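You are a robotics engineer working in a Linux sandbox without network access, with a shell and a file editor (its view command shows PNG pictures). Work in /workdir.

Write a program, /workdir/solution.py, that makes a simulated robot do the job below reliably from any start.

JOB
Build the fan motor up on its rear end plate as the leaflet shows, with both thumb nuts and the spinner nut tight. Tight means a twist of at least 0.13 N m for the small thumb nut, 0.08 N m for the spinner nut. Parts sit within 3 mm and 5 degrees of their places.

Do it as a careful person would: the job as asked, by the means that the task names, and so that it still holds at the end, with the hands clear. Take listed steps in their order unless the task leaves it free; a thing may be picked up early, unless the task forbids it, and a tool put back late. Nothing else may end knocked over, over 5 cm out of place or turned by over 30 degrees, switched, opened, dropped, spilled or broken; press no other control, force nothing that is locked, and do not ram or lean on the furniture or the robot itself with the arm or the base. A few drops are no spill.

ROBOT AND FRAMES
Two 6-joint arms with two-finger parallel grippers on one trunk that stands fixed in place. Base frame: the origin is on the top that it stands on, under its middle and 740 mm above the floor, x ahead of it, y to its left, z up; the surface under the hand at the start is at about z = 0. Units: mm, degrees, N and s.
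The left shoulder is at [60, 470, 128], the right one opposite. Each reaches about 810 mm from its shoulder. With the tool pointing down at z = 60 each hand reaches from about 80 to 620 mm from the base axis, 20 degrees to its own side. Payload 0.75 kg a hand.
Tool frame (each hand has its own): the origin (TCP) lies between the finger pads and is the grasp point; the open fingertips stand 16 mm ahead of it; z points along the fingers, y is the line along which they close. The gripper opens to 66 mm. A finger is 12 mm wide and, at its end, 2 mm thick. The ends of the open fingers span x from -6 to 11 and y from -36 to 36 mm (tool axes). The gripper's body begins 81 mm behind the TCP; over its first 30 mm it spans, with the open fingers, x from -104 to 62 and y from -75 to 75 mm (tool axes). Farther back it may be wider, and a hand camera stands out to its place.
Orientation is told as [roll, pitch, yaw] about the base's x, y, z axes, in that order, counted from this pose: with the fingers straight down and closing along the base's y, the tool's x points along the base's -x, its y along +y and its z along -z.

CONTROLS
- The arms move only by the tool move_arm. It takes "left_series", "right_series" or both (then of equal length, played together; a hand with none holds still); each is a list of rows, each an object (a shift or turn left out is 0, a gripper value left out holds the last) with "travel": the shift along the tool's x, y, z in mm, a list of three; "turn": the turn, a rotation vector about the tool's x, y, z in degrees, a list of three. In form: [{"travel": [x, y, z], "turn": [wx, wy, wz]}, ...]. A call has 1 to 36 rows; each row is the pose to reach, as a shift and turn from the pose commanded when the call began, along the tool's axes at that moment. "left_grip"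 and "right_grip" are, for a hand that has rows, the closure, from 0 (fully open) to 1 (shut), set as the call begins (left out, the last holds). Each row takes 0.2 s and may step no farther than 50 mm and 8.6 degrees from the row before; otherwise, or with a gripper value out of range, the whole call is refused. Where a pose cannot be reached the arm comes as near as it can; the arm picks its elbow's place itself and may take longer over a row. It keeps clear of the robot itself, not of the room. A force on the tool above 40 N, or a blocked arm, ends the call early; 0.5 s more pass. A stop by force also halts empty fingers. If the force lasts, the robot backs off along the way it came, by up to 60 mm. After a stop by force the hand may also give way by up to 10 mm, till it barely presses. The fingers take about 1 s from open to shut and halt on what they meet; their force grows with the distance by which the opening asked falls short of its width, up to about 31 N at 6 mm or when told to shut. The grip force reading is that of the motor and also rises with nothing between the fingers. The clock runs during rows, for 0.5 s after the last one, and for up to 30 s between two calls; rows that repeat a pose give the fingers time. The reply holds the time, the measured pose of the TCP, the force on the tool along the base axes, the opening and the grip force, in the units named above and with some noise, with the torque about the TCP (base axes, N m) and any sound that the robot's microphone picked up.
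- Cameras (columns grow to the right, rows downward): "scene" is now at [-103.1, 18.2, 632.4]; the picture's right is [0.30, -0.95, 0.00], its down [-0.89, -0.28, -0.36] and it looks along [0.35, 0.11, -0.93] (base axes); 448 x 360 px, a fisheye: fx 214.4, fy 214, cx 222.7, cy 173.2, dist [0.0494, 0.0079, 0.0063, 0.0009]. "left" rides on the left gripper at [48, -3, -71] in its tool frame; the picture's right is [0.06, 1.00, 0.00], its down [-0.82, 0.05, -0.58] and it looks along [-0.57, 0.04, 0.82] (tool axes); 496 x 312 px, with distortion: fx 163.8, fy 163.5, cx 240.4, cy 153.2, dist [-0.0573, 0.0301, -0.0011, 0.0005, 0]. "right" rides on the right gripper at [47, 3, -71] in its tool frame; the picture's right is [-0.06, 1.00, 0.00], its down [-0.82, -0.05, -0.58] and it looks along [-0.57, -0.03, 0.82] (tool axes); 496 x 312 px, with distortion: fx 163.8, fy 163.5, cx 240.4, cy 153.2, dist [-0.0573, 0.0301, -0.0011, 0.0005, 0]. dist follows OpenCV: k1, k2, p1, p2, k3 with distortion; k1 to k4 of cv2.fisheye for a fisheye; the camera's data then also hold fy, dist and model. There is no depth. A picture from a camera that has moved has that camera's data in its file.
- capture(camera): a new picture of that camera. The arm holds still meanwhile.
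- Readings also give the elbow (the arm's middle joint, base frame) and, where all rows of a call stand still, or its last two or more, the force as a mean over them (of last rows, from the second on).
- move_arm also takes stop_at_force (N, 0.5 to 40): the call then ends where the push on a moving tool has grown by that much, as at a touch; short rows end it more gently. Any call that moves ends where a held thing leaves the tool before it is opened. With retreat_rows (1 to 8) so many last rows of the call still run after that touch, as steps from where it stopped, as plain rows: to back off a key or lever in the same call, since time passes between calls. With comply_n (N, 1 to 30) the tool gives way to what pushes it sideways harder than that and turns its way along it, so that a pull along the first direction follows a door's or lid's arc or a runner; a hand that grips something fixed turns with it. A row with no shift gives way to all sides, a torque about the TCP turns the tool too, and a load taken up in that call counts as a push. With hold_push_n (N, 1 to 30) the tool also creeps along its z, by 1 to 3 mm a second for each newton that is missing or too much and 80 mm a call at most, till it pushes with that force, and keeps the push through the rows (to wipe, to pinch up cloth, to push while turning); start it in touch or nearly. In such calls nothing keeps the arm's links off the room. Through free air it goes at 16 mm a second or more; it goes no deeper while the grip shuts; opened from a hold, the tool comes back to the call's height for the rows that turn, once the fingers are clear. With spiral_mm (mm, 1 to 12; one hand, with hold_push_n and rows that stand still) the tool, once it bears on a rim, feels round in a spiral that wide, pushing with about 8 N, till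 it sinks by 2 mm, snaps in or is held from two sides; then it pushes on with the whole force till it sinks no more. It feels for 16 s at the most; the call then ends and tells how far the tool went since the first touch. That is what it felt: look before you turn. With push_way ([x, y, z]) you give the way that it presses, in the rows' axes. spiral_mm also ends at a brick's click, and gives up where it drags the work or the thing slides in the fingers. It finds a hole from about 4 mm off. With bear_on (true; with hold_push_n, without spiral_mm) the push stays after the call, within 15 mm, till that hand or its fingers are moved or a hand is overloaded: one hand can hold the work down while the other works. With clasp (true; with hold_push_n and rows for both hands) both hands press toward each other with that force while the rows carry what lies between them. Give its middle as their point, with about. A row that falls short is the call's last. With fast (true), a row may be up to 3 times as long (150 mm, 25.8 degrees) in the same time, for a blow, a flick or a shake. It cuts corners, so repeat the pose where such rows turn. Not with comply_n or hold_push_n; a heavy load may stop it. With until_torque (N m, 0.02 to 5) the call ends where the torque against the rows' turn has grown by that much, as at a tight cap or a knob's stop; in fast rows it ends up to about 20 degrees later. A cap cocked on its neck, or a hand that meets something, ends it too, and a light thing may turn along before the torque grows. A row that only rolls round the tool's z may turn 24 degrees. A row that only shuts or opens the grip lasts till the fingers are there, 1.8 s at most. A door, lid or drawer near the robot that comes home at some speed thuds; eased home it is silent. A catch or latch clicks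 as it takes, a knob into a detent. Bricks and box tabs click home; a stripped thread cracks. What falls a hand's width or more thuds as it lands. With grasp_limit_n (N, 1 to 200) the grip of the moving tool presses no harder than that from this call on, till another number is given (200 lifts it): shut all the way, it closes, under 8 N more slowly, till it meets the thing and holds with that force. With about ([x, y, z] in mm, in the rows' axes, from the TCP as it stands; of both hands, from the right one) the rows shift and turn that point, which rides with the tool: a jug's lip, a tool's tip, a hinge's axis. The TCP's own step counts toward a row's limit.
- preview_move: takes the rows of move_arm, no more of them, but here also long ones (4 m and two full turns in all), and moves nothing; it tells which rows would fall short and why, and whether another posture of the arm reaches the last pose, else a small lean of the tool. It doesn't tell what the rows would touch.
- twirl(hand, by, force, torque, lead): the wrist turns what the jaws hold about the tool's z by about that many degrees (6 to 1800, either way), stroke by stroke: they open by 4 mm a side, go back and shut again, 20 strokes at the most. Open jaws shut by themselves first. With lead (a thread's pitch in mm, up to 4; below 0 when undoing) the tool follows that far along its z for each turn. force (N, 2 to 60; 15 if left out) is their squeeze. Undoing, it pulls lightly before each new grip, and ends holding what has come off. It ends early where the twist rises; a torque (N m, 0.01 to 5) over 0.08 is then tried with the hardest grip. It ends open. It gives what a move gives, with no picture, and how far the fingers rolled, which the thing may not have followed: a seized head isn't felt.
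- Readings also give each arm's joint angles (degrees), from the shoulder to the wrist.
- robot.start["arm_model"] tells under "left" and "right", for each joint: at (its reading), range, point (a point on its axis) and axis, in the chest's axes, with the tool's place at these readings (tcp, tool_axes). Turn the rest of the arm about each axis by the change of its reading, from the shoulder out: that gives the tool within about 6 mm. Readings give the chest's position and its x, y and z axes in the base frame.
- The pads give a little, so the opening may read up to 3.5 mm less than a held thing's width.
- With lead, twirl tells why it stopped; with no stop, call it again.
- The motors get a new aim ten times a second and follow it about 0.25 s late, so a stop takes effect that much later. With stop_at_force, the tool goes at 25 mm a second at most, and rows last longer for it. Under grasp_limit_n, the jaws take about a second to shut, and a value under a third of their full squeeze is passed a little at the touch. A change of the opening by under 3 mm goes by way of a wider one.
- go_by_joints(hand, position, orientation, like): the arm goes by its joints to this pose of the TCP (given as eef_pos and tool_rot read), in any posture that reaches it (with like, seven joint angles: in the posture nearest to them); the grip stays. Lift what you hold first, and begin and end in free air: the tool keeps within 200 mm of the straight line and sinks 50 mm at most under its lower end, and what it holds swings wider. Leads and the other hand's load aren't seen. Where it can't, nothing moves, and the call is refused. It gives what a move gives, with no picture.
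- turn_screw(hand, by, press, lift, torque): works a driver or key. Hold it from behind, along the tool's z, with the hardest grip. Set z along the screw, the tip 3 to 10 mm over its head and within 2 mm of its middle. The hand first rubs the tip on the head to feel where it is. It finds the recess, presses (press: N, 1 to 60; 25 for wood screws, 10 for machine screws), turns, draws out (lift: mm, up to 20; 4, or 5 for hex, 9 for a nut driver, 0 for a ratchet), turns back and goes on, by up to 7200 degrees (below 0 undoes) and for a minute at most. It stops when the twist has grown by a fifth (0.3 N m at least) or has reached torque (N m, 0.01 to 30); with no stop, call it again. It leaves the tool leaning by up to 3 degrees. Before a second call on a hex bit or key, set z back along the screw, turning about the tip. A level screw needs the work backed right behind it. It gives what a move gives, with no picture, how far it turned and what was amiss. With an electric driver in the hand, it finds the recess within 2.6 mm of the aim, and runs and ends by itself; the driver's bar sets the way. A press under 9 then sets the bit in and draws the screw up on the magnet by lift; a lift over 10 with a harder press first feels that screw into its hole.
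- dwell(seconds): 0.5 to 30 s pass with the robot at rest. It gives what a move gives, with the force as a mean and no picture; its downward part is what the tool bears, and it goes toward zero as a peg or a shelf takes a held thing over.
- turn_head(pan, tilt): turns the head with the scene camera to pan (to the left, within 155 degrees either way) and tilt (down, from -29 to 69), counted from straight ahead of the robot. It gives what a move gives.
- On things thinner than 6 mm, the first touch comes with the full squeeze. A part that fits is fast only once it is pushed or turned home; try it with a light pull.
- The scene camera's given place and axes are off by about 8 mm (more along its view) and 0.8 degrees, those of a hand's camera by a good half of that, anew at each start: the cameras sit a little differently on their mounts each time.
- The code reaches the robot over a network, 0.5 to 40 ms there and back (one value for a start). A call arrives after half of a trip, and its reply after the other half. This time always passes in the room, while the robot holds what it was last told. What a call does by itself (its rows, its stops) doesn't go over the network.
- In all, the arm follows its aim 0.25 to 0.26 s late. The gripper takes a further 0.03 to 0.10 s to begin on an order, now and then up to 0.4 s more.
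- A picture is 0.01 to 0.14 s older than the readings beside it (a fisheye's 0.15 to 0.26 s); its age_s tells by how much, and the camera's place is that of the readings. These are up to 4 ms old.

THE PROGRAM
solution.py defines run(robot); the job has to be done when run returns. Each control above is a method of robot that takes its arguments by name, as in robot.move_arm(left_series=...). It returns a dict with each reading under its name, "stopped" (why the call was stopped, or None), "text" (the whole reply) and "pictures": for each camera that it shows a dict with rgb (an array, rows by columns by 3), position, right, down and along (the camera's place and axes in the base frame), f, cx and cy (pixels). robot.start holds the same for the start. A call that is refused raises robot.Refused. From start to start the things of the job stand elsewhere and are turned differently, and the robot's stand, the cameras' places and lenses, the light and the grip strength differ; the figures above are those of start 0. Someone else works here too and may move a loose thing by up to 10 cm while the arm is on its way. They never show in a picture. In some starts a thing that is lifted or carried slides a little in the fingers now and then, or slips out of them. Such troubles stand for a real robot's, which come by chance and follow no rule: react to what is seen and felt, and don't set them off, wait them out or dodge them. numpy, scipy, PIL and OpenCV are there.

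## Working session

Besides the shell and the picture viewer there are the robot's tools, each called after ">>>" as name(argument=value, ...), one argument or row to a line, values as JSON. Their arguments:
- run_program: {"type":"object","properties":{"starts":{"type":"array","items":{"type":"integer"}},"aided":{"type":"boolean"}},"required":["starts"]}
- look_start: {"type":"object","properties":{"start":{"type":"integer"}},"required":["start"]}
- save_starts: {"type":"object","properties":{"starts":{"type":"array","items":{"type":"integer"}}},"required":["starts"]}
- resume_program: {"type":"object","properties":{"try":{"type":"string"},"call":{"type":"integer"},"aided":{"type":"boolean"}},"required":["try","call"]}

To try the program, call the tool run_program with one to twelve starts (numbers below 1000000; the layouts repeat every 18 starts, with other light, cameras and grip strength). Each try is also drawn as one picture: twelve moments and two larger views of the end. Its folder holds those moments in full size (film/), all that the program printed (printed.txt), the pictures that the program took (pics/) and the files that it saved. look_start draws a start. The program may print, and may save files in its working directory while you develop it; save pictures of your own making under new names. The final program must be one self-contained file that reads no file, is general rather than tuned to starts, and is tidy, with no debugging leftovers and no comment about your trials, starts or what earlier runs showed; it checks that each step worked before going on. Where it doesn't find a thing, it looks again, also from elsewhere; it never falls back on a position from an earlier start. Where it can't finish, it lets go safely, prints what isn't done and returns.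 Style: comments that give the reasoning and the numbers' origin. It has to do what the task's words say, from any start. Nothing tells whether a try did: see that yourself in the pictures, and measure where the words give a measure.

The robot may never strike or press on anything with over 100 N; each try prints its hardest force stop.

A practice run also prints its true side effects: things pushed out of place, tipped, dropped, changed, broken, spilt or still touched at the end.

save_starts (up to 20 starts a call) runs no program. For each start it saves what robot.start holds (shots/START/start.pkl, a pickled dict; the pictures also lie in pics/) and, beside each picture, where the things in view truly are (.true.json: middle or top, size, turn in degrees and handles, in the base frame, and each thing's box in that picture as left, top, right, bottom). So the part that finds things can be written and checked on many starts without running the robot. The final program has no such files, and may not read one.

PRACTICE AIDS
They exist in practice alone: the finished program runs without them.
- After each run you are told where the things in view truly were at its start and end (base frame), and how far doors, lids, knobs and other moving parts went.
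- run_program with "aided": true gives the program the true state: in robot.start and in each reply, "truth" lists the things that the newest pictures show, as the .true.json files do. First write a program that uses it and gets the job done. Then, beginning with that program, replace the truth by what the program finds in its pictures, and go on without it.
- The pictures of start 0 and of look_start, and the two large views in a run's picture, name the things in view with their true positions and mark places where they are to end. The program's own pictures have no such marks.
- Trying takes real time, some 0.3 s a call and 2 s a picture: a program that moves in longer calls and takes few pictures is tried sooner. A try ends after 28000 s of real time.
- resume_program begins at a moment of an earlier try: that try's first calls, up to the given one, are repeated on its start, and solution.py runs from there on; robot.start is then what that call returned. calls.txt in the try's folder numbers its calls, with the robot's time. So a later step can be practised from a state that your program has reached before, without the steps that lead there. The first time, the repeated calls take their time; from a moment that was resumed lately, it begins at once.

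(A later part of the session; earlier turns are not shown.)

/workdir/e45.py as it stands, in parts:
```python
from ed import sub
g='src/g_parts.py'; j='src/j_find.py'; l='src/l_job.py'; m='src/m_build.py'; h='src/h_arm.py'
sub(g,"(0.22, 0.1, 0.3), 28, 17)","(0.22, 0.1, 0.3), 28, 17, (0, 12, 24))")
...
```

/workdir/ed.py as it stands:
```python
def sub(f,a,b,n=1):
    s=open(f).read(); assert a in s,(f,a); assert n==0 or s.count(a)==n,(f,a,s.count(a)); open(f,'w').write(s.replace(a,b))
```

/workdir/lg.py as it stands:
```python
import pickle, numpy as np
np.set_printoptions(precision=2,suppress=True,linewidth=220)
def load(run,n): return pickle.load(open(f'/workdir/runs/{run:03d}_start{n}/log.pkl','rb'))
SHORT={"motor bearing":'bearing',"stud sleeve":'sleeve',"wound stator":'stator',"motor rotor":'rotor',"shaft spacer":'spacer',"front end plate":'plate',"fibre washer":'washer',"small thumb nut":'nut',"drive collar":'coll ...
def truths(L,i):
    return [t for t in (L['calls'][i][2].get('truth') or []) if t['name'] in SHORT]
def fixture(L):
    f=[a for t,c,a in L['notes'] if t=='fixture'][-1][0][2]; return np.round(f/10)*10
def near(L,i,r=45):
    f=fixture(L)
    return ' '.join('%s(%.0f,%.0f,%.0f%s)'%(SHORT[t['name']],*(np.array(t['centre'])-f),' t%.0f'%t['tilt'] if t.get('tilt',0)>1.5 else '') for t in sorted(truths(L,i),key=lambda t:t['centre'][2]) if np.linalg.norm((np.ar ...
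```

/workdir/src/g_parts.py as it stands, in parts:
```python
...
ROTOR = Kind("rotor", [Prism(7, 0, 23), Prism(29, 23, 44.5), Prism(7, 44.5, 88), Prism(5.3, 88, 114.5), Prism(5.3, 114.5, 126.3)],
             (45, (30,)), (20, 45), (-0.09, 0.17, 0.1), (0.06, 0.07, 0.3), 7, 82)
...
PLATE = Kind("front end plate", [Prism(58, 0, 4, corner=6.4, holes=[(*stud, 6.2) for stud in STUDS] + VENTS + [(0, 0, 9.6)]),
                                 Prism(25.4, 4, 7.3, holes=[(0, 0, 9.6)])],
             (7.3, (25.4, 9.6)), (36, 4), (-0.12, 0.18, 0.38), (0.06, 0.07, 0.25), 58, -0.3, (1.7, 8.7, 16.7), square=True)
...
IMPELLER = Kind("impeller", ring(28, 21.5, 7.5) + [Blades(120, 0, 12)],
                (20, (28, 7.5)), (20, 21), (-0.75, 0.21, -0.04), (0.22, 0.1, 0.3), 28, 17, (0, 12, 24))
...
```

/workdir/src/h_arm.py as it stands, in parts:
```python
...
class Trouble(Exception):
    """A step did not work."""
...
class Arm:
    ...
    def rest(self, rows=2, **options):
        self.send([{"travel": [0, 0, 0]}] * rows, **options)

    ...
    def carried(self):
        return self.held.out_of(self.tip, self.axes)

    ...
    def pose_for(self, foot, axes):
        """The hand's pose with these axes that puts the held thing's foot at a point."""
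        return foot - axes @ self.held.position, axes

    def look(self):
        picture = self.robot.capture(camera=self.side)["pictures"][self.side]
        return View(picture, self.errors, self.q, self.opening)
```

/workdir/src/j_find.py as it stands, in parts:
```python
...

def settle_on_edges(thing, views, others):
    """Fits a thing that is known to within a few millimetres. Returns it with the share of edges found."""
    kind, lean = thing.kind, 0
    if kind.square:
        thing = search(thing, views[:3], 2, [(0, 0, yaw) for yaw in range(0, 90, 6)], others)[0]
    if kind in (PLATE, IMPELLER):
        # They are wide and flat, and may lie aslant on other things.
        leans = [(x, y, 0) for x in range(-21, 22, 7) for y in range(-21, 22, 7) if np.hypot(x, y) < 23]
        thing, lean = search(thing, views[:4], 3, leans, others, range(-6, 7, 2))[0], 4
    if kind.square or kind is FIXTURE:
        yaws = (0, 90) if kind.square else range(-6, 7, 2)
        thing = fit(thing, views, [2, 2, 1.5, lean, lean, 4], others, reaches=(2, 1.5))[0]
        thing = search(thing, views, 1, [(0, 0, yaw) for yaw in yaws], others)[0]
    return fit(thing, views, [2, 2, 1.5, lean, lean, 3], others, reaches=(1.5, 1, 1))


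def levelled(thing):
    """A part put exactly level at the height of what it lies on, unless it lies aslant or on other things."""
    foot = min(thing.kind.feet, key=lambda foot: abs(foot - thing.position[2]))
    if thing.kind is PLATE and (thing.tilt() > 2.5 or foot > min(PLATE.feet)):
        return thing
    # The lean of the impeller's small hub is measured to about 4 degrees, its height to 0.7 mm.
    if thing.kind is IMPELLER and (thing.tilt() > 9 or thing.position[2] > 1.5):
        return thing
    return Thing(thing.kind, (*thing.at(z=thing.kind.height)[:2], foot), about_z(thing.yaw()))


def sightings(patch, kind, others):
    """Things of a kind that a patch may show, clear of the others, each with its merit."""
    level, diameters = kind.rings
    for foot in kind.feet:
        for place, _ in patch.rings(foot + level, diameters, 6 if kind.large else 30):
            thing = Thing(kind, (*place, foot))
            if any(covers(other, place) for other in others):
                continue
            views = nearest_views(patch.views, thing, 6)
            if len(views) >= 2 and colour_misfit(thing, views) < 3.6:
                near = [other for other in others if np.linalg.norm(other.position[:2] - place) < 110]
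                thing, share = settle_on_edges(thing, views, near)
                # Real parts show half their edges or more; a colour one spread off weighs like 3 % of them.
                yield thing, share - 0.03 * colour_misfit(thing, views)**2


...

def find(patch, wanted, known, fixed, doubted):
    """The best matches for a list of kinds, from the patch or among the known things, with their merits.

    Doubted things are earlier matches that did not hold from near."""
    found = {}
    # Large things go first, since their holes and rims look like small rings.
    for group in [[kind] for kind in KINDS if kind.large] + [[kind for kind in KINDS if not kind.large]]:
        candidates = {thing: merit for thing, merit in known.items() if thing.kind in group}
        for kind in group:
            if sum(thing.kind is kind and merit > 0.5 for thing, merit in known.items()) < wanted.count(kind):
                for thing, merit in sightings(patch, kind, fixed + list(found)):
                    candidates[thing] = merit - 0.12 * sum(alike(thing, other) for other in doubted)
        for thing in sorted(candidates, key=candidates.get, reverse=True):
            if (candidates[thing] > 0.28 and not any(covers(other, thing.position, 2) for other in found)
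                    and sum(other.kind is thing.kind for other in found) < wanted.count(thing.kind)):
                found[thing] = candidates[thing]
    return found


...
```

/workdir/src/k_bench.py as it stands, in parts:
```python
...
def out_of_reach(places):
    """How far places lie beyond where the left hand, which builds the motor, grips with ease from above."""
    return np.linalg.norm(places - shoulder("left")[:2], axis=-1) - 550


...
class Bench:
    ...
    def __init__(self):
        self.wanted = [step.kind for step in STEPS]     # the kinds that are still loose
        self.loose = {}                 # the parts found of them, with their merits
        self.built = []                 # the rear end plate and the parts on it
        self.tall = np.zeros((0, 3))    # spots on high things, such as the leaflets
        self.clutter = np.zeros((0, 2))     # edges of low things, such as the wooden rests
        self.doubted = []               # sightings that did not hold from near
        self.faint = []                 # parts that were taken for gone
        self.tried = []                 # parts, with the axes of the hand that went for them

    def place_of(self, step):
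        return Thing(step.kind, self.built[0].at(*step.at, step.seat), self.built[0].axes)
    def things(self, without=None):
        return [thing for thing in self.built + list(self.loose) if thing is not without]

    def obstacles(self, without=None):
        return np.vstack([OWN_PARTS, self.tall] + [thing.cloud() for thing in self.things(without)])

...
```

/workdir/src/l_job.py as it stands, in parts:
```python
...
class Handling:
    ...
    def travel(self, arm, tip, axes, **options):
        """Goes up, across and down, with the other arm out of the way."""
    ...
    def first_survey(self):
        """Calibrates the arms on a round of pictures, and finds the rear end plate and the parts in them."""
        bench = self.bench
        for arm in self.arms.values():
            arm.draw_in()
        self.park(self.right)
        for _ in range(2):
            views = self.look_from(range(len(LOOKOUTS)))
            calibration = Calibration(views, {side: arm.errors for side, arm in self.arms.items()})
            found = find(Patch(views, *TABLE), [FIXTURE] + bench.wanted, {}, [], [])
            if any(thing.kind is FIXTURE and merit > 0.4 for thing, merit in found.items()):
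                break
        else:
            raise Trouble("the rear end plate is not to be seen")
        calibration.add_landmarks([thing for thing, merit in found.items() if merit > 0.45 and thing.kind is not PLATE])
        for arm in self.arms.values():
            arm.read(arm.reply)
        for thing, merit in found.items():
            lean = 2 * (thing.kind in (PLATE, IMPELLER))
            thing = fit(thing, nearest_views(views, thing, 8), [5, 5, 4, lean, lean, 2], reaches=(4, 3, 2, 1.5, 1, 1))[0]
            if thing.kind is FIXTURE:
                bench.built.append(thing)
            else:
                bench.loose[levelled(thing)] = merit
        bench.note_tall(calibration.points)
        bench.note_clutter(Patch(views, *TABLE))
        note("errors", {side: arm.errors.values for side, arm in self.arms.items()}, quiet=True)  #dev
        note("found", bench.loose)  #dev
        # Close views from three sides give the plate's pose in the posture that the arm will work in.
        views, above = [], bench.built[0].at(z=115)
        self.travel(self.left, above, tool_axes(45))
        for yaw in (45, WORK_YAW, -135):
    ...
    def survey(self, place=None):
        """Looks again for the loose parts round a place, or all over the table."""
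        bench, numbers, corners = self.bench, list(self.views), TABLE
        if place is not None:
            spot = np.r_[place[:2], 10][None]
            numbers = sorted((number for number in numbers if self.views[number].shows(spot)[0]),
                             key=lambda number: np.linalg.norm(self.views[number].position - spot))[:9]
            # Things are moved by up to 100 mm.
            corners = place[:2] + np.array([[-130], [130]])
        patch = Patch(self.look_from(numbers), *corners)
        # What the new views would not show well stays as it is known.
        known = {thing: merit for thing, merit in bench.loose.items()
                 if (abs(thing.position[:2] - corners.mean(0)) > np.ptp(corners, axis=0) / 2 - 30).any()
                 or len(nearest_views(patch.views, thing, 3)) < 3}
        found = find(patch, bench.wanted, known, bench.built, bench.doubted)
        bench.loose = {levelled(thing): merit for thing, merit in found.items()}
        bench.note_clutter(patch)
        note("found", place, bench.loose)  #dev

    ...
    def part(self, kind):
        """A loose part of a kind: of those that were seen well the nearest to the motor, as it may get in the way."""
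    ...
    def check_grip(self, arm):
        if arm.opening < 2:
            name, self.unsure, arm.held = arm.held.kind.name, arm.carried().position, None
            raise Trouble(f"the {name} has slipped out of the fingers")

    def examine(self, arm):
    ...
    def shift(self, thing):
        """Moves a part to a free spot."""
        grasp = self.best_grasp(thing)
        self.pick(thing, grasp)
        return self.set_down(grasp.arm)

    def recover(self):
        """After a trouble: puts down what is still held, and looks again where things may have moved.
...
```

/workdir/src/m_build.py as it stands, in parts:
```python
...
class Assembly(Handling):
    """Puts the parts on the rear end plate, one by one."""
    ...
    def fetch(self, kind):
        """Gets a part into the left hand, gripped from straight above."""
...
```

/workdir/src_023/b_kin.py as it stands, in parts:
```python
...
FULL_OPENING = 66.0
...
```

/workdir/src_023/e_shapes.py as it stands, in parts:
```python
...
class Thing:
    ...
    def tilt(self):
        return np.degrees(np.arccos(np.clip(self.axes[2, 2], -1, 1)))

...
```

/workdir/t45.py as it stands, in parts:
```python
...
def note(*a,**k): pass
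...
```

```bash
cd /workdir; cat > e46.py <<'EOF'
from ed import sub
f='src/j_find.py'
sub(f,'def settle_on_edges(thing, views, others):','def settle_on_edges(thing, views, others, aslant):')
sub(f,'''    if kind in (PLATE, IMPELLER):
        # They are wide and flat, and may lie aslant on other things.
''','''    if kind in aslant:
''')
sub(f,'def levelled(thing):','def levelled(thing, aslant):')
sub(f,'''    if thing.kind is IMPELLER and (thing.tilt() > 9 or thing.position[2] > 1.5):
''','''    if thing.kind is IMPELLER and IMPELLER in aslant and (thing.tilt() > 9 or thing.position[2] > 1.5):
''')
sub(f,'def sightings(patch, kind, others):','def sightings(patch, kind, others, aslant):')
sub(f,'settle_on_edges(thing, views, near)','settle_on_edges(thing, views, near, aslant)')
sub(f,'def find(patch, wanted, known, fixed, doubted):','def find(patch, wanted, known, fixed, doubted, aslant):')
sub(f,'''    Doubted things are earlier matches that did not hold from near."""''','''    Doubted things are earlier matches that did not hold from near. Aslant are the kinds that may lie so."""''')
sub(f,'sightings(patch, kind, fixed + list(found)):','sightings(patch, kind, fixed + list(found), aslant):')
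f='src/k_bench.py'
sub(f,'''        self.tried = []                 # parts, with the axes of the hand that went for them
''','''        self.tried = []                 # parts, with the axes of the hand that went for them
        self.aslant = {PLATE}           # wide, flat kinds that may lie aslant on other things
''')
f='src/l_job.py'
sub(f,'bench.wanted, {}, [], [])','bench.wanted, {}, [], [], bench.aslant)')
sub(f,'lean = 2 * (thing.kind in (PLATE, IMPELLER))','lean = 2 * (thing.kind in bench.aslant)')
sub(f,'bench.loose[levelled(thing)] = merit','bench.loose[levelled(thing, bench.aslant)] = merit')
sub(f,'bench.built, bench.doubted)','bench.built, bench.doubted, bench.aslant)')
sub(f,'{levelled(thing): merit','{levelled(thing, bench.aslant): merit')
sub(f,'''            name, self.unsure, arm.held = arm.held.kind.name, arm.carried().position, None
            raise Trouble(f"the {name} has slipped out of the fingers")
''','''            kind, self.unsure, arm.held = arm.held.kind, arm.carried().position, None
            self.bench.aslant |= {kind} & {IMPELLER}
            raise Trouble(f"the {kind.name} has slipped out of the fingers")
''')
EOF
PYTHONPATH=/workdir python e46.py; cat src/e_shapes.py src/f_edges.py; cat mk.py; cat t55.py; ls exp/*.py
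```

```text
# -------------------------------------------------------------------- shapes

def circle(centre, radius, height, spacing):
    """Points round a level circle, with their tangents."""
    angles = np.linspace(0, 2 * np.pi, max(8, int(2 * np.pi * radius / spacing)), endpoint=False)
    c, s, level = np.cos(angles), np.sin(angles), np.zeros(len(angles))
    return np.c_[centre[0] + radius * c, centre[1] + radius * s, level + height, -s, c, level]


def line(a, b, spacing):
    """Points along a straight line, with their tangents."""
    a, b = np.array(a, float), np.array(b, float)
    length = np.linalg.norm(b - a)
    count = max(1, int(length / spacing))
    return np.c_[a + (b - a) * (np.arange(count)[:, None] + 0.5) / count, np.tile((b - a) / length, (count, 1))]


class Solid:
    """A convex body, bounded by planes, with upright round holes (x, y, diameter) through it."""

    def __init__(self, normals, offsets, holes=()):
        self.normals, self.offsets, self.holes = normals, offsets, holes

    def blocks(self, eye, points):
        """Which points this body hides from the eye. It counts 0.4 mm smaller, so that its own surface shows."""
        ways = points - eye
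        room, rate = self.offsets - 0.4 - self.normals @ eye, ways @ self.normals.T
        with np.errstate(divide="ignore", invalid="ignore"):
            crossing = room / rate
        enter = np.where(rate < 0, crossing, 0).max(1).clip(0, 1)
        leave = np.where(rate >= 0, crossing, 1).min(1).clip(0, 1)
        blocked = enter < leave
        for *centre, diameter in self.holes:
            off = [np.linalg.norm(eye[:2] + t[:, None] * ways[:, :2] - centre, axis=1) for t in (enter, leave)]
            blocked &= np.maximum(*off) > diameter / 2 + 0.4
        return blocked

    def edges(self, eye, spacing):
        return []

    def frame(self):
        """Edges and side lines, as seen from far off."""
        return self.edges(np.array([1e3, 0, 0]), 4.0) + self.edges(np.array([0, 1e3, 0]), 4.0)


def hull(points):
    planes = np.unique(ConvexHull(points).equations.round(4), axis=0)
    return planes[:, :3], -planes[:, 3]


class Prism(Solid):
    """An upright cylinder, or, given a corner radius, a rounded box. Rings are circles that show on its top."""

    def __init__(self, width, bottom, top, at=(0, 0), holes=(), rings=(), corner=None, length=None):
        self.bottom, self.top, self.at, self.rings = bottom, top, np.array(at, float), rings
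        self.corner = width / 2 if corner is None else corner
        self.flats = np.array([width, length or width]) / 2 - self.corner
        sides = circle((0, 0), 1, 0, 2 * np.pi / 24.5)[:, :3]
        offsets = abs(sides[:, :2]) @ self.flats + self.corner + sides[:, :2] @ self.at
        super().__init__(np.vstack([sides, UP, -UP]), np.r_[offsets, top, -bottom], holes)

    def edges(self, eye, spacing):
        found = [circle(self.at, ring / 2, self.top, spacing) for ring in self.rings]
        for height in (self.top, self.bottom):
            rim = circle(self.at, self.corner, height, spacing)
            rim[:, :2] += np.sign(rim[:, :2] - self.at + 1e-6) * self.flats
            found += [rim] + [circle(hole, hole[2] / 2, height, spacing) for hole in self.holes]
            if self.flats.any():
                (x, y), r = self.flats, self.corner
                shift = np.r_[self.at, height]
                found += [line(shift + [s * (x + r), -y, 0], shift + [s * (x + r), y, 0], spacing) for s in (-1, 1)]
                found += [line(shift + [-x, s * (y + r), 0], shift + [x, s * (y + r), 0], spacing) for s in (-1, 1)]
        away = eye[:2] - self.at
        distance = np.linalg.norm(away)
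        if not self.flats.any() and distance > self.corner:
            # The outline of a cylinder's side: where the lines of sight graze it.
            steep = np.hypot(distance, eye[2] - self.top) / distance
            for sign in (-1, 1):
                angle = np.arctan2(away[1], away[0]) + sign * np.arccos(self.corner / distance)
                x, y = self.at + self.corner * np.array([np.cos(angle), np.sin(angle)])
                found.append(line((x, y, self.bottom), (x, y, self.top), spacing * steep))
        return found


class Blades(Prism):
    """The disc that fan blades sweep: it hides things and is in the way, but has no edges to be seen."""

    def edges(self, eye, spacing):
        return []

    def frame(self):
        return [circle(self.at, self.corner * part, z, 4.0) for part in (1, 0.75, 0.5) for z in (self.bottom, self.top)]


class Dome(Solid):
    """The upper half of an upright spheroid."""

    def __init__(self, width, bottom, top):
        self.top = top
        self.radii, self.centre = np.array([width / 2, width / 2, top - bottom]), bottom * UP
        rings = [circle((0, 0), np.cos(tilt), np.sin(tilt), 0.4)[:, :3] for tilt in (0, 0.4, 0.8, 1.2)]
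        super().__init__(*hull(np.vstack(rings + [UP]) * self.radii + self.centre))

    def edges(self, eye, spacing):
        # Scaled to a unit ball, its outline is the circle where the lines of sight graze it.
        eye = (eye - self.centre) / self.radii
        distance = np.linalg.norm(eye)
        axes = Rotation.align_vectors(eye, UP)[0].as_matrix()
        outline = circle((0, 0), np.sqrt(1 - distance**-2), 1 / distance, spacing / self.radii[0])
        points, tangents = outline[:, :3] @ axes.T, outline[:, 3:] @ axes.T
        return [np.c_[points * self.radii + self.centre, tangents * self.radii / self.radii[0]][points[:, 2] > 0]]


class Thing:
    """A thing of some kind at a place: the middle of its foot, and its axes."""

    def __init__(self, kind, position, axes=None):
        self.kind, self.shape, self.position = kind, kind.shape, np.array(position, float)
        self.axes = np.eye(3) if axes is None else axes

    def within(self, origin, axes):
        """The thing as told in another frame."""
        return Thing(self.kind, (self.position - origin) @ axes, axes.T @ self.axes)

    def out_of(self, origin, axes):
        """The thing, so far told in another frame, as told in the base frame."""
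        return Thing(self.kind, origin + axes @ self.position, axes @ self.axes)

    def cloud(self):
        """Points on its surface, about 5 mm apart."""
        return np.vstack([edge for solid in self.shape for edge in solid.frame()])[:, :3] @ self.axes.T + self.position

    def at(self, x=0.0, y=0.0, z=0.0):
        return self.position + self.axes @ [x, y, z]

    def yaw(self):
        return np.degrees(np.arctan2(self.axes[1, 0], self.axes[0, 0]))

    def tilt(self):
        return np.degrees(np.arccos(np.clip(self.axes[2, 2], -1, 1)))

    def hides(self, eye, points):
        eye, points = (eye - self.position) @ self.axes, (points - self.position) @ self.axes
        return np.any([solid.blocks(eye, points) for solid in self.shape], axis=0)

    def edges(self, view, others=()):
        """The points of its edges that a view shows, about 1.5 pixels apart, with their tangents."""
        eye = (view.position - self.position) @ self.axes
        spacing = 1.5 * np.linalg.norm(eye) / view.matrix[0, 0]
        found = np.vstack([edge for solid in self.shape for edge in solid.edges(eye, spacing)])
        points, tangents = found[:, :3] @ self.axes.T + self.position, found[:, 3:] @ self.axes.T
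        shown = view.shows(points)
        for thing in (self, *others):
            if shown.any():
                shown[shown] = ~thing.hides(view.position, points[shown])
        return points[shown], tangents[shown]


# -------------------------------------------------------------- edge fitting

def edge_pixels(view, points, tangents):
    """Where edge points show in a view, and the picture direction across each edge."""
    pixels = view.project(points)
    along = view.project(points + 0.1 * tangents) - pixels
    along /= np.linalg.norm(along, axis=1, keepdims=True) + 1e-9
    return pixels, along[:, ::-1] * [-1, 1]


def edge_strength(view, pixels, normals):
    """Contrast across the given directions, less that along them, in grey levels per pixel."""
    xx, xy, yy = np.moveaxis(sample(view.tensor(), pixels), -1, 0)
    nx, ny = normals[..., 0], normals[..., 1]
    return np.sqrt(np.maximum((xx - yy) * (nx * nx - ny * ny) + 4 * xy * nx * ny, 0))


def nearest_edges(view, pixels, normals, reach):
    """For each point the signed distance to the best edge within reach, and that edge's strength."""
    steps = np.arange(-np.ceil(reach) - 1, np.ceil(reach) + 1.1)
    # The tensor is read at whole pixels along one axis, since interpolation would flatten the peaks.
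    major = np.argmax(abs(normals), axis=1)
    index = np.arange(len(pixels))
    slope = normals[index, major]
    offsets = ((np.round(pixels[index, major]) - pixels[index, major])[:, None] + steps) / slope[:, None]
    profile = edge_strength(view, pixels[:, None] + offsets[..., None] * normals[:, None], normals[:, None])
    before, middle, after = profile[:, :-2], profile[:, 1:-1], profile[:, 2:]
    peak = (middle >= before) & (middle > after)
    shift = 0.5 * (before - after) / np.minimum(before - 2 * middle + after, -1e-6)
    distance = offsets[:, 1:-1] + np.clip(shift, -0.5, 0.5) / slope[:, None]
    merit = np.where(peak & (abs(distance) <= reach), np.sqrt(middle) * np.exp(-(distance / reach)**2), 0)
    best = merit.argmax(1)
    return distance[index, best], np.where(merit[index, best] > 0, middle[index, best], 0)


def fit(thing, views, spread, others=(), frame=None, reaches=(2.5, 1.8, 1.3, 1.0, 1.0)):
    """Moves a thing till its edges lie on those of the pictures.

    spread tells how far it may shift (mm) and turn (degrees) along the axes of the frame.
    Returns the moved thing and the share of its edge points that found an edge."""
    frame = np.eye(3) if frame is None else frame
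    spread, change, moved, share = np.maximum(spread, 1e-3), np.zeros(6), thing, 0.0
    for reach in reaches:
        rows, distances, strengths = [np.zeros((0, 6))], [[]], [[]]
        for view in views:
            points, tangents = moved.edges(view, others)
            if len(points):
                pixels, normals = edge_pixels(view, points, tangents)
                distance, strength = nearest_edges(view, pixels, normals, reach)
                slope = ((view.project(points + 0.01 * frame.T[:, None]) - pixels) * normals).sum(2).T / 0.01
                rows.append(np.c_[slope, np.radians(np.cross((points - moved.position) @ frame, slope))])
                distances.append(distance)
                strengths.append(strength)
        rows, distance, strength = np.vstack(rows), np.concatenate(distances), np.concatenate(strengths)
        step = np.zeros(6)
        for _ in range(4):
            # Half a pixel of error for each point, as neighbours share theirs; faint edges count less.
            weight = strength**2 / (strength**2 + 36) / (1 + ((distance - rows @ step) / (0.4 * reach))**2) / 0.25
            step = np.linalg.solve(rows.T @ (rows * weight[:, None]) + np.diag(spread**-2),
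                                   rows.T @ (weight * distance) - change / spread**2)
        change += step
        moved = Thing(thing.kind, thing.position + frame @ change[:3], turn(frame @ change[3:]) @ thing.axes)
        share = ((strength > 2.5) & (abs(distance - rows @ step) < 0.7)).sum() / max(len(distance), 12)
    return moved, share


def search(thing, views, radius, turns=((0, 0, 0),), others=(), heights=(0,)):
    """Tries the thing at level shifts up to the radius, at the given turns about its own axes and heights.

    Returns the best and its score (0 to 1)."""
    pixel = min(np.linalg.norm(view.position - thing.position) / view.matrix[0, 0] for view in views)
    steps = np.arange(-np.ceil(radius / pixel), np.ceil(radius / pixel) + 1) * pixel
    shifts = np.array([(x, y, z) for x in steps for y in steps for z in heights if np.hypot(x, y) <= radius])
    best = (thing, 0.0)
    for vector in turns:
        turned = Thing(thing.kind, thing.position, thing.axes @ turn(vector))
        total, count = np.zeros(len(shifts)), 0
        for view in views:
            points, tangents = (each[::max(1, len(each) // 120)] for each in turned.edges(view, others))
            if len(points):
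                normals = edge_pixels(view, points, tangents)[1]
                strength = edge_strength(view, view.project(points + shifts[:, None]), normals)
                total += (strength / (strength + 6)).sum(1)
                count += len(points)
        score = total.max() / max(count, 12)
        if score > best[1]:
            best = (Thing(thing.kind, thing.position + shifts[total.argmax()], turned.axes), score)
    return best


def rim_score(thing, view):
    """How well a thing's level edges show (0 to 1). They tell its height, the better the nearer they are."""
    points, tangents = thing.edges(view)
    level = abs(tangents @ thing.axes[:, 2]) < 0.5
    if level.sum() < 6:
        return 0.0
    strength = edge_strength(view, *edge_pixels(view, points[level], tangents[level]))
    return np.average(strength / (strength + 6), weights=np.linalg.norm(points[level] - view.position, axis=1)**-2)
import sys,glob
# usage: mk.py [--final] extra.py ...  -> solution.py = src/* + extras
s=''.join(open(f).read() for f in sorted(glob.glob('/workdir/src/*.py')))
if '--final' in sys.argv: s=''.join(l for l in s.splitlines(True) if not l.rstrip().endswith('#dev'))
else:
    for f in ['/workdir/exp/log.py']+sys.argv[1:]: s+='\n\n'+open(f).read()
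open('/workdir/solution.py','w').write(s); compile(s,'solution.py','exec')
from dev import *
import re
for d in sorted(glob.glob('runs/0[23]*_start*')):
    run,n=map(int,re.findall(r'\d+',d))
    if run<28 or run>31: continue
    try: R=Run(run,n)
    except Exception as e: continue
    side='left'
    for k,(t,c,a) in enumerate(R.notes):
        if t=='pick': side=a[1]
        if t=='set down' and a[0][1]=='rotor':
            dn=[(c2,a2) for t2,c2,a2 in R.notes[k:] if t2=='down']
            if not dn: continue
            c2=dn[0][0]; out=[]; first=None
            for i in range(c+2,c2+4):
                tr=[x for x in truths(R.L,i) if x['name']=='motor rotor']
                tip,ax=R.tip(i,side); r=R.calls[i][2]
                if first is None: first=tip
                out.append('%.0f,%.0f,%.0f'%(*(tip-first)[:2],tip[2])+('|t%.1f z%.0f'%(tr[0].get('tilt',0),tr[0]['centre'][2]) if tr else '')+(' F%.0f'%r[side+'_force'][2] if side+'_force' in r else ''))
            print(run,n,side,a[0][2][:2],'reck %.1f'%th(dn[0][1][0]).tilt(),'lean %.0f'%np.degrees(np.arccos(-ax[2,2]))); print('    ','  '.join(out))
exp/arm1.py
exp/base.py
exp/both.py
exp/brake.py
exp/brake2.py
exp/brake3.py
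exp/common.py
exp/gauge.py
exp/log.py
exp/manip.py
exp/nut.py
exp/nut2.py
exp/short.py
exp/spin.py
exp/spin2.py
exp/survey.py
exp/t.py
exp/tight.py
```

```bash
cd /workdir; cat > exp/upset.py <<'EOF'
def _build(self):
    self.first_survey()
    bench = self.bench
    def guarded(f):
        for _ in range(7):
            try:
                self.recover()
                return f()
            except Lost:
                raise
            except Trouble as t:
                print("T", t); note("TROUBLE", str(t), self.left.look() and "")
        raise Trouble("gave up")
    block = self.part(ROTOR).position.copy()
    for k in range(3):
        note("STEP", "rotor shift")
        guarded(lambda: self.shift(self.part(ROTOR)))
        self.left.look() if self.left in self.out else self.right.look()
    rng = np.random.default_rng(int(block[0] + block[1] + 1000))
    for k in range(3):
        note("STEP", "impeller fetch")
        guarded(lambda: self.fetch(IMPELLER))
        arm = self.left
        if k == 2:
            break
        places = [block[:2] + r * np.array([np.cos(a), np.sin(a)]) for a in np.radians(np.arange(0, 360, 10)) for r in (48, 55, 62)]
        tree = KDTree(bench.obstacles()[:, :2])
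        places = [p for p in places if out_of_reach(p) < 20]
        room = np.array([min(tree.query(p)[0], 66) + rng.uniform(0, 4) for p in places])
        if not len(places) or room.max() < 55:
            print("no place"); break
        place = places[int(np.argmax(room))]
        note("drop at", place, room.max())
        axes = arm.axes
        self.travel(arm, *arm.pose_for(np.r_[place, 60 + 40 * k], axes))
        arm.rest(5, opening=FULL_OPENING); arm.rest(5)
        arm.look()
        arm.held, self.unsure = None, np.r_[place, 0]
        bench.aslant.add(IMPELLER)
    print("experiment over")
Assembly.build = _build
EOF
python mk.py exp/upset.py; sed -n 1,40p dev.py; cat fake.py | head -70
```

```text
import glob,pickle,json,sys,time
for _f in sorted(glob.glob('/workdir/src/*.py')): exec(compile(open(_f).read(),_f,'exec'))
from tools import truth,start,plot,sheet
np.set_printoptions(precision=2,suppress=True,linewidth=200)
def oldviews(files,errors):
    V=[]
    for f in files:
        for l in pickle.load(open(f,'rb')):
            s=l.get('side','left')
            if l['pic'] and s!='scene':
                r=l['r']; o=r[s+'_tool_rot']; v=View(l['pic'],errors[s],inverse(s,np.array(r[s+'_eef_pos']),tool_axes(o[2],o[1],o[0])),r[s+'_grip_width']); v.tag=l['tag']; V.append(v)
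    return V
def level(v,centre,z,half,res=0.25):
    g=np.arange(-half,half,res); P=np.stack(np.broadcast_arrays(centre[0]-g[:,None],centre[1]-g[None,:],z),-1)
    return sample(v.rgb,v.project(P),cv2.INTER_CUBIC)
def draw(v,pts,k=5,box=None,gamma=.75):
    uv=v.project(pts) if pts.shape[-1]==3 else pts
    if box is None:
        c=(uv.min(0)+uv.max(0))/2; h=max((uv.max(0)-uv.min(0)).max()/2+8,15); box=(c[0]-h,c[1]-h,2*h,2*h); k=k/(2*h) if k>20 else k
    M=np.array([[k,0,-box[0]*k],[0,k,-box[1]*k]],float)
    im=cv2.warpAffine((255*(v.rgb/255.)**gamma).astype(np.uint8),M,(int(round(box[2]*k)),int(round(box[3]*k))),flags=cv2.INTER_CUBIC)
    for p in (uv-box[:2])*k: cv2.circle(im,tuple(int(x) for x in np.round(p*8)),7,(0,255,0),-1,cv2.LINE_AA,3)
    return im
def newlog(path,errors=None):
    if errors is None:
        E=pickle.load(open('/workdir/exp/err1.pkl','rb')); errors={s:Errors(s,E[s]) for s in E}
    out=[]
    for e in pickle.load(open(path,'rb')):
        if len(e)==5: v=View(e[1],errors[e[2]],e[3],e[4]); v.tag=e[0]; v.fit=None; out.append(v)
        elif e[0]=='fit': out[-1].fit=e[1]
    return out
def crop(v,p,h,size=400,pts=None):
    c=v.project(np.array([p],float))[0]; d=np.linalg.norm(v.position-p); r=h*164/d*1.15
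    return cv2.resize(draw(v,np.zeros((0,2)) if pts is None else pts,size/(2*r),(c[0]-r,c[1]-r,2*r,2*r)),(size,size))
STARTS=[0,1,2,4,6,9,10,12,13,14,16,17]
COUNT={k:{BEARING:2,SLEEVE:4,WASHER:2,NUT:2}.get(k,1) for k in KINDS}
def survey(n):
    E,pts=pickle.load(open(f'/workdir/exp/cal{n}.pkl','rb')); err={s:Errors(s,E[s]) for s in E}
    return newlog(f'/workdir/runs/017_start{n}/log.pkl',err),err,pts
KIND={"motor bearing":BEARING,"stud sleeve":SLEEVE,"wound stator":STATOR,"motor rotor":ROTOR,"shaft spacer":SPACER,"front end plate":PLATE,"fibre washer":WASHER,"small thumb nut":NUT,"drive collar":COLLAR,"fan impeller":IMPELLER,"spinner nut":SPINNER}
"""Kinematic stand-in for the robot: tests control flow and planning."""
import os,sys
exec(open('/workdir/dev.py').read())
n=int(sys.argv[1]); os.makedirs(f'/tmp/fake{n}',exist_ok=True); os.chdir(f'/tmp/fake{n}')
exec(open('/workdir/exp/log.py').read())
V,ERR,PTS=survey(n)
cache=f'/workdir/exp/fk{n}.pkl'
if not os.path.exists(cache):
    found=find(Patch(V,*TABLE),[FIXTURE]+[s.kind for s in STEPS],{},[],[])
    pickle.dump([(t.kind.name,t.position,t.axes,m) for t,m in found.items()],open(cache,'wb'))
BY={k.name:k for k in KINDS}
FOUND={Thing(BY[k],p,a):m for k,p,a,m in pickle.load(open(cache,'rb'))}
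class Refused(Exception): pass
class Fake:
    Refused=Refused
    def __init__(s):
        st=start(n); s.cmd={}; s.open={'left':66.,'right':66.}; s.t=0; s.q={}; s.worst={}; s.odd={}; s.turned=0
        for k in SIGN:
            r=st[k+'_tool_rot']; s.cmd[k]=(np.array(st[k+'_eef_pos']),tool_axes(r[2],r[1],r[0])); s.q[k]=inverse(k,*s.cmd[k])
        s.start=s.reply()
    def reply(s,stopped=None,m=0.08):
        r=dict(stopped=stopped,text='',time=s.t,pictures={k:V[0].picture for k in SIGN})
        for k in SIGN:
            p,a=forward(k,s.q[k]); r[k+'_eef_pos']=p; r[k+'_tool_rot']=Rotation.from_matrix(a@DOWN).as_euler('xyz',degrees=True)
            r[k+'_grip_width']=s.open[k]; r[k+'_grip_force']=0; r[k+'_force']=[0.,0.,0.]; r[k+'_moment']=[0,0,m]
        return r
    def capture(s,camera): return s.reply()
    def to(s,k,p,a):
        q=inverse(k,p,a); q=q+np.array([0,.45,.45,0,0,0])*gravity(k,q)
        if abs(q[5])>175 or q[4]>128 or q[2]<12: print('LIMIT',k,q,LOG['notes'][-1][0])
        s.q[k]=np.clip(s.q[k],q-SLACK,q+SLACK)
        if k=='left' and np.prod(np.sin(np.radians(q[:2])))<-.23 or q[2]>149: s.odd[k,LOG['notes'][-1][0] if LOG['notes'] else '']=q.round()
        arm=JOB.arms[k]; p,a=arm.errors.tool(s.q[k]); tip=p+a@TIP; lift=-tip[2]
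        if arm.held and s.open[k]<arm.held.kind.width:
            h=arm.held.out_of(tip,a); st=STEP[0]; on=np.linalg.norm((h.position-JOB.bench.built[0].position)[:2])<40 and h.kind is st.kind
            floor=(JOB.bench.built[0].position[2]+st.seat+st.thread if on else min(h.kind.feet))+max(0,-h.kind.grip)
            lift=floor-h.position[2]
            if on and s.turned>30: s.q[k]=arm.joints(tip+lift*UP,a)
        if lift>0: s.q[k]=arm.joints(tip+lift*UP,a)
    def move_arm(s,**o):
        k='left' if 'left_series' in o else 'right'; rows=o[k+'_series']; arm=JOB.arms[k]; p0,a0=s.cmd[k]; last=np.zeros(6); stopped=None; m=.08
        if not 0<len(rows)<=36: raise Refused('rows %d'%len(rows))
        if k+'_grip' in o:
            w=66*(1-o[k+'_grip']); s.open[k]=w
            if not(k=='right' and STEP[0] and STEP[0].kind is SPINNER and JOB.brought): s.open[k]=max(w,TARGET[0].width-.5)
        things=[t for t in JOB.bench.things() if t is not TARGET[1]]; cloud=np.vstack([OWN_PARTS,JOB.bench.tall]+[t.cloud() for t in things])
        for r in rows:
            row=np.r_[r.get('travel',[0,0,0]),r.get('turn',[0,0,0])]; d=turn_between(turn(last[3:]),turn(row[3:]))
            if np.linalg.norm(row[:3]-last[:3])>50 or np.linalg.norm(d)>(24 if not row[:5].any() else 8.6): raise Refused('step %s %s'%(row,last))
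            last=row; s.cmd[k]=(p0+a0@row[:3],a0@turn(row[3:])); s.to(k,*s.cmd[k]); s.t+=.2
            p,a=arm.errors.tool(s.q[k]); c=clearance(p+a@TIP,a,s.open[k],cloud)
            if c<0:
                key=(STEP[0].kind.name if STEP[0] else '',[x[0] for x in LOG['notes']][-1] if LOG['notes'] else '',k); s.worst[key]=min(s.worst.get(key,9),round(float(c),1))
        s.t+=.5
        if STEP[0] and STEP[0].thread and last[5]>0 and not last[:5].any() and s.open[k]<STEP[0].kind.width:
            s.turned+=last[5]; stopped='the torque grew' if s.turned>2170 and o.get('until_torque',1)<.1 else None
        r=s.reply(stopped,m); p,a=arm.errors.tool(s.q[k])
        if o.get(k+'_grip')==1: s.at=p
        if STEP[0] and STEP[0].thread and arm.held is None and s.open[k]<STEP[0].kind.width and k=='left': r[k+'_force']=(s.at-p)*[2.4,2.4,1.1]
        return r
STEP=[None]; TARGET=[SLEEVE,None]
def fit(t,*a,**k): return t,.6
def search(t,*a,**k): return t,.6
def colour_misfit(*a): return 1.

Bench.missing=lambda s,v:[]
_ar=across_rail
def across_rail(views,t): return _ar(V,t)
class Calibration:
    def __init__(s,v,e): s.points=PTS
```

```bash
cd /workdir; ls runs | tail -3; tail -5 solution.py
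```

```text
032_start115
032_start116
032_start117
        arm.look()
        arm.held, self.unsure = None, np.r_[place, 0]
        bench.aslant.add(IMPELLER)
    print("experiment over")
Assembly.build = _build
```

>>> run_program(
  starts=[112,117,2,13],
  aided=true,
)

```text
start 112: the program ran to its end; ended at 639 s after 419 calls; force stops 0; side effects: fm rotor is still touched; picture: runs/033_start112/film.png
truly, at the start (base frame, mm): motor bearing middle [269.0, 239.0, 21.0], turned -103.0 degrees; motor bearing middle [281.0, 292.0, 21.0], turned -103.0 degrees; stud sleeve middle [326.0, 187.0, 8.0], turned 74.0 degrees; stud sleeve middle [341.0, 278.0, 8.0], turned 139.0 degrees; stud sleeve middle [272.0, 167.0, 8.0], turned 2.0 degrees; wound stator middle [215.0, 112.0, 18.0], turned 167.0 degrees; motor rotor middle [102.0, 52.0, 64.0], turned -39.0 degrees; shaft spacer middle [212.0, 253.0, 7.0], turned 17.0 degrees; front end plate middle [420.0, 116.0, 10.0], turned -83.0 degrees; fibre washer middle [433.0, 253.0, 18.0], turned -92.0 degrees; fibre washer middle [397.0, 254.0, 18.0], turned -92.0 degrees; drive collar middle [142.0, 122.0, 5.0], turned -132.0 degrees; fan impeller middle [404.0, -61.0, 11.0], turned 105.0 degrees; small thumb nut middle [299.0, -170.0, 7.0], turned -2.0 degrees; small thumb nut middle [262.0, -165.0, 7.0], turned -44.0 degrees; spinner nut middle [206.0, 45.0, 12.0], turned -7.0 degrees
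truly, at the end (base frame, mm): motor bearing middle [269.0, 239.0, 21.0], turned -103.0 degrees; motor bearing middle [281.0, 292.0, 21.0], turned -103.0 degrees; stud sleeve middle [326.0, 187.0, 8.0], turned 74.0 degrees; stud sleeve middle [341.0, 278.0, 8.0], turned 139.0 degrees; stud sleeve middle [272.0, 167.0, 8.0], turned 2.0 degrees; wound stator middle [215.0, 112.0, 18.0], turned 167.0 degrees; motor rotor middle [96.0, 13.0, 29.0], turned -148.0 degrees; shaft spacer middle [212.0, 253.0, 7.0], turned 17.0 degrees; front end plate middle [420.0, 116.0, 10.0], turned -83.0 degrees; fibre washer middle [433.0, 253.0, 18.0], turned -92.0 degrees; fibre washer middle [397.0, 254.0, 18.0], turned -92.0 degrees; drive collar middle [142.0, 122.0, 5.0], turned -132.0 degrees; fan impeller middle [404.0, -61.0, 11.0], turned 105.0 degrees; small thumb nut middle [299.0, -170.0, 7.0], turned -2.0 degrees; small thumb nut middle [262.0, -165.0, 7.0], turned -44.0 degrees; spinner nut middle [206.0, 45.0, 12.0], turned -7.0 degrees
T stopped in row 7 (left hand): the held thing left the tool; the commanded pose is now the measured one
T the rotor has slipped out of the fingers
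Stopped, as no rotor is to be seen standing on the table. Not done: bearing, sleeve, sleeve, stator, rotor, red spacer, bearing, sleeve, sleeve, front end plate, washer, washer, thumb nut, thumb nut, blue collar, impeller, spinner nut

start 117: the program ran to its end; ended at 582 s after 383 calls; force stops 0; side effects: none; picture: runs/033_start117/film.png
truly, at the start (base frame, mm): motor bearing middle [337.0, 159.0, 21.0], turned -93.0 degrees; motor bearing middle [339.0, 213.0, 21.0], turned -93.0 degrees; stud sleeve middle [194.0, 53.0, 8.0], turned 18.0 degrees; stud sleeve middle [239.0, 246.0, 8.0], turned 147.0 degrees; wound stator middle [139.0, 130.0, 18.0], turned 169.0 degrees; motor rotor middle [246.0, 88.0, 64.0], turned -133.0 degrees; shaft spacer middle [363.0, 60.0, 7.0], turned -114.0 degrees; front end plate middle [442.0, 264.0, 23.0], turned 113.0 degrees; drive collar middle [131.0, 36.0, 5.0], turned 74.0 degrees; fan impeller middle [389.0, -45.0, 11.0], turned -89.0 degrees; small thumb nut middle [246.0, 157.0, 7.0], turned 146.0 degrees; small thumb nut middle [460.0, 90.0, 7.0], turned -58.0 degrees; spinner nut middle [147.0, -191.0, 12.0], turned -163.0 degrees; wide wedge middle [297.0, -334.0, 26.0], turned -90.0 degrees; wide wedge middle [333.0, -334.0, 26.0], turned -90.0 degrees; wide wedge middle [369.0, -334.0, 26.0], turned -90.0 degrees
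truly, at the end (base frame, mm): motor bearing middle [337.0, 159.0, 21.0], turned -93.0 degrees; motor bearing middle [339.0, 213.0, 21.0], turned -93.0 degrees; stud sleeve middle [194.0, 53.0, 8.0], turned 18.0 degrees; stud sleeve middle [239.0, 246.0, 8.0], turned 147.0 degrees; stud sleeve middle [278.0, 263.0, 8.0], turned 122.0 degrees; wound stator middle [139.0, 130.0, 18.0], turned 169.0 degrees; motor rotor middle [244.0, 9.0, 15.0], turned -66.0 degrees; shaft spacer middle [363.0, 60.0, 7.0], turned -114.0 degrees; front end plate middle [442.0, 264.0, 23.0], turned 113.0 degrees; fibre washer middle [458.0, 283.0, 18.0], turned -90.0 degrees; fibre washer middle [421.0, 282.0, 18.0], turned -88.0 degrees; drive collar middle [131.0, 36.0, 5.0], turned 74.0 degrees; fan impeller middle [389.0, -45.0, 11.0], turned -89.0 degrees; small thumb nut middle [246.0, 157.0, 7.0], turned 146.0 degrees; small thumb nut middle [460.0, 90.0, 7.0], turned -58.0 degrees; spinner nut middle [147.0, -191.0, 12.0], turned -163.0 degrees
T a rotor was not where it had been
Stopped, as no rotor is to be seen standing on the table. Not done: bearing, sleeve, sleeve, stator, rotor, red spacer, bearing, sleeve, sleeve, front end plate, washer, washer, thumb nut, thumb nut, blue collar, impeller, spinner nut

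start 2: the program ran to its end; ended at 449 s after 277 calls; force stops 0; side effects: none; picture: runs/033_start2/film.png
truly, at the start (base frame, mm): motor bearing middle [253.0, 178.0, 21.0], turned -109.0 degrees; motor bearing middle [270.0, 229.0, 21.0], turned -109.0 degrees; stud sleeve middle [168.0, 139.0, 8.0], turned 88.0 degrees; stud sleeve middle [264.0, 60.0, 8.0], turned 42.0 degrees; stud sleeve middle [404.0, 75.0, 8.0], turned 46.0 degrees; wound stator middle [389.0, 3.0, 18.0], turned 64.0 degrees; motor rotor middle [127.0, 54.0, 64.0], turned 7.0 degrees; shaft spacer middle [325.0, 301.0, 7.0], turned -128.0 degrees; front end plate middle [224.0, 333.0, 5.0], turned 76.0 degrees; fibre washer middle [406.0, 241.0, 18.0], turned -92.0 degrees; fibre washer middle [370.0, 242.0, 18.0], turned -92.0 degrees; drive collar middle [449.0, -250.0, 5.0], turned -14.0 degrees; fan impeller middle [415.0, -138.0, 11.0], turned -92.0 degrees; small thumb nut middle [389.0, -281.0, 7.0], turned 118.0 degrees; spinner nut middle [255.0, 15.0, 12.0], turned -70.0 degrees; rotor block middle [275.0, -95.0, 13.0], turned -90.0 degrees
truly, at the end (base frame, mm): motor bearing middle [270.0, 229.0, 21.0], turned -109.0 degrees; stud sleeve middle [131.0, -53.0, 8.0], turned -141.0 degrees; stud sleeve middle [264.0, 60.0, 8.0], turned 42.0 degrees; stud sleeve middle [404.0, 75.0, 8.0], turned 46.0 degrees; wound stator middle [389.0, 3.0, 18.0], turned 64.0 degrees; motor rotor middle [115.0, 169.0, 64.0], turned 127.0 degrees; shaft spacer middle [325.0, 301.0, 7.0], turned -128.0 degrees; front end plate middle [224.0, 333.0, 5.0], turned 76.0 degrees; fibre washer middle [406.0, 241.0, 18.0], turned -92.0 degrees; fibre washer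 middle [370.0, 242.0, 18.0], turned -92.0 degrees; fan impeller middle [413.0, 375.0, 11.0], turned -179.0 degrees; spinner nut middle [255.0, 15.0, 12.0], turned -70.0 degrees; wide wedge middle [261.0, -384.0, 26.0], turned -90.0 degrees; wide wedge middle [297.0, -384.0, 26.0], turned -90.0 degrees; wide wedge middle [261.0, -346.0, 26.0], turned -90.0 degrees; wide wedge middle [297.0, -346.0, 26.0], turned -90.0 degrees
experiment over

start 13: the program ran to its end; ended at 357 s after 212 calls; force stops 0; side effects: none; picture: runs/033_start13/film.png
truly, at the start (base frame, mm): motor bearing middle [276.0, 199.0, 21.0], turned -67.0 degrees; motor bearing middle [255.0, 249.0, 21.0], turned -67.0 degrees; stud sleeve middle [211.0, 6.0, 8.0], turned -15.0 degrees; stud sleeve middle [377.0, 52.0, 8.0], turned 34.0 degrees; wound stator middle [108.0, 101.0, 18.0], turned -44.0 degrees; motor rotor middle [151.0, -335.0, 64.0], turned -1.0 degrees; front end plate middle [361.0, 333.0, 5.0], turned 178.0 degrees; fibre washer middle [381.0, 222.0, 18.0], turned -94.0 degrees; fibre washer middle [345.0, 224.0, 18.0], turned -94.0 degrees; drive collar middle [329.0, -24.0, 5.0], turned -171.0 degrees; fan impeller middle [335.0, -125.0, 11.0], turned -84.0 degrees; small thumb nut middle [229.0, -168.0, 7.0], turned -162.0 degrees; spinner nut middle [346.0, -277.0, 12.0], turned 178.0 degrees; parts rest middle [360.0, 173.0, 9.0], turned -94.0 degrees; bearing rest middle [266.0, 224.0, 9.0], turned -67.0 degrees; rotor block middle [225.0, -95.0, 13.0], turned -90.0 degrees
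truly, at the end (base frame, mm): stud sleeve middle [211.0, 6.0, 8.0], turned -15.0 degrees; stud sleeve middle [168.0, -87.0, 8.0], turned 135.0 degrees; stud sleeve middle [377.0, 52.0, 8.0], turned 34.0 degrees; wound stator middle [108.0, 101.0, 18.0], turned -44.0 degrees; motor rotor middle [193.0, 167.0, 64.0], turned 119.0 degrees; front end plate middle [361.0, 333.0, 5.0], turned 178.0 degrees; fibre washer middle [381.0, 222.0, 18.0], turned -94.0 degrees; drive collar middle [329.0, -24.0, 5.0], turned -171.0 degrees; fan impeller middle [310.0, -182.0, 11.0], turned -83.0 degrees; small thumb nut middle [229.0, -168.0, 7.0], turned -162.0 degrees; spinner nut middle [346.0, -277.0, 12.0], turned 178.0 degrees; wide wedge middle [247.0, -384.0, 26.0], turned -90.0 degrees; wide wedge middle [211.0, -384.0, 26.0], turned -90.0 degrees; wide wedge middle [283.0, -384.0, 26.0], turned -90.0 degrees; wide wedge middle [247.0, -346.0, 26.0], turned -90.0 degrees; wide wedge middle [319.0, -384.0, 26.0], turned -90.0 degrees
T a impeller was not where it had been
no place
experiment over
```

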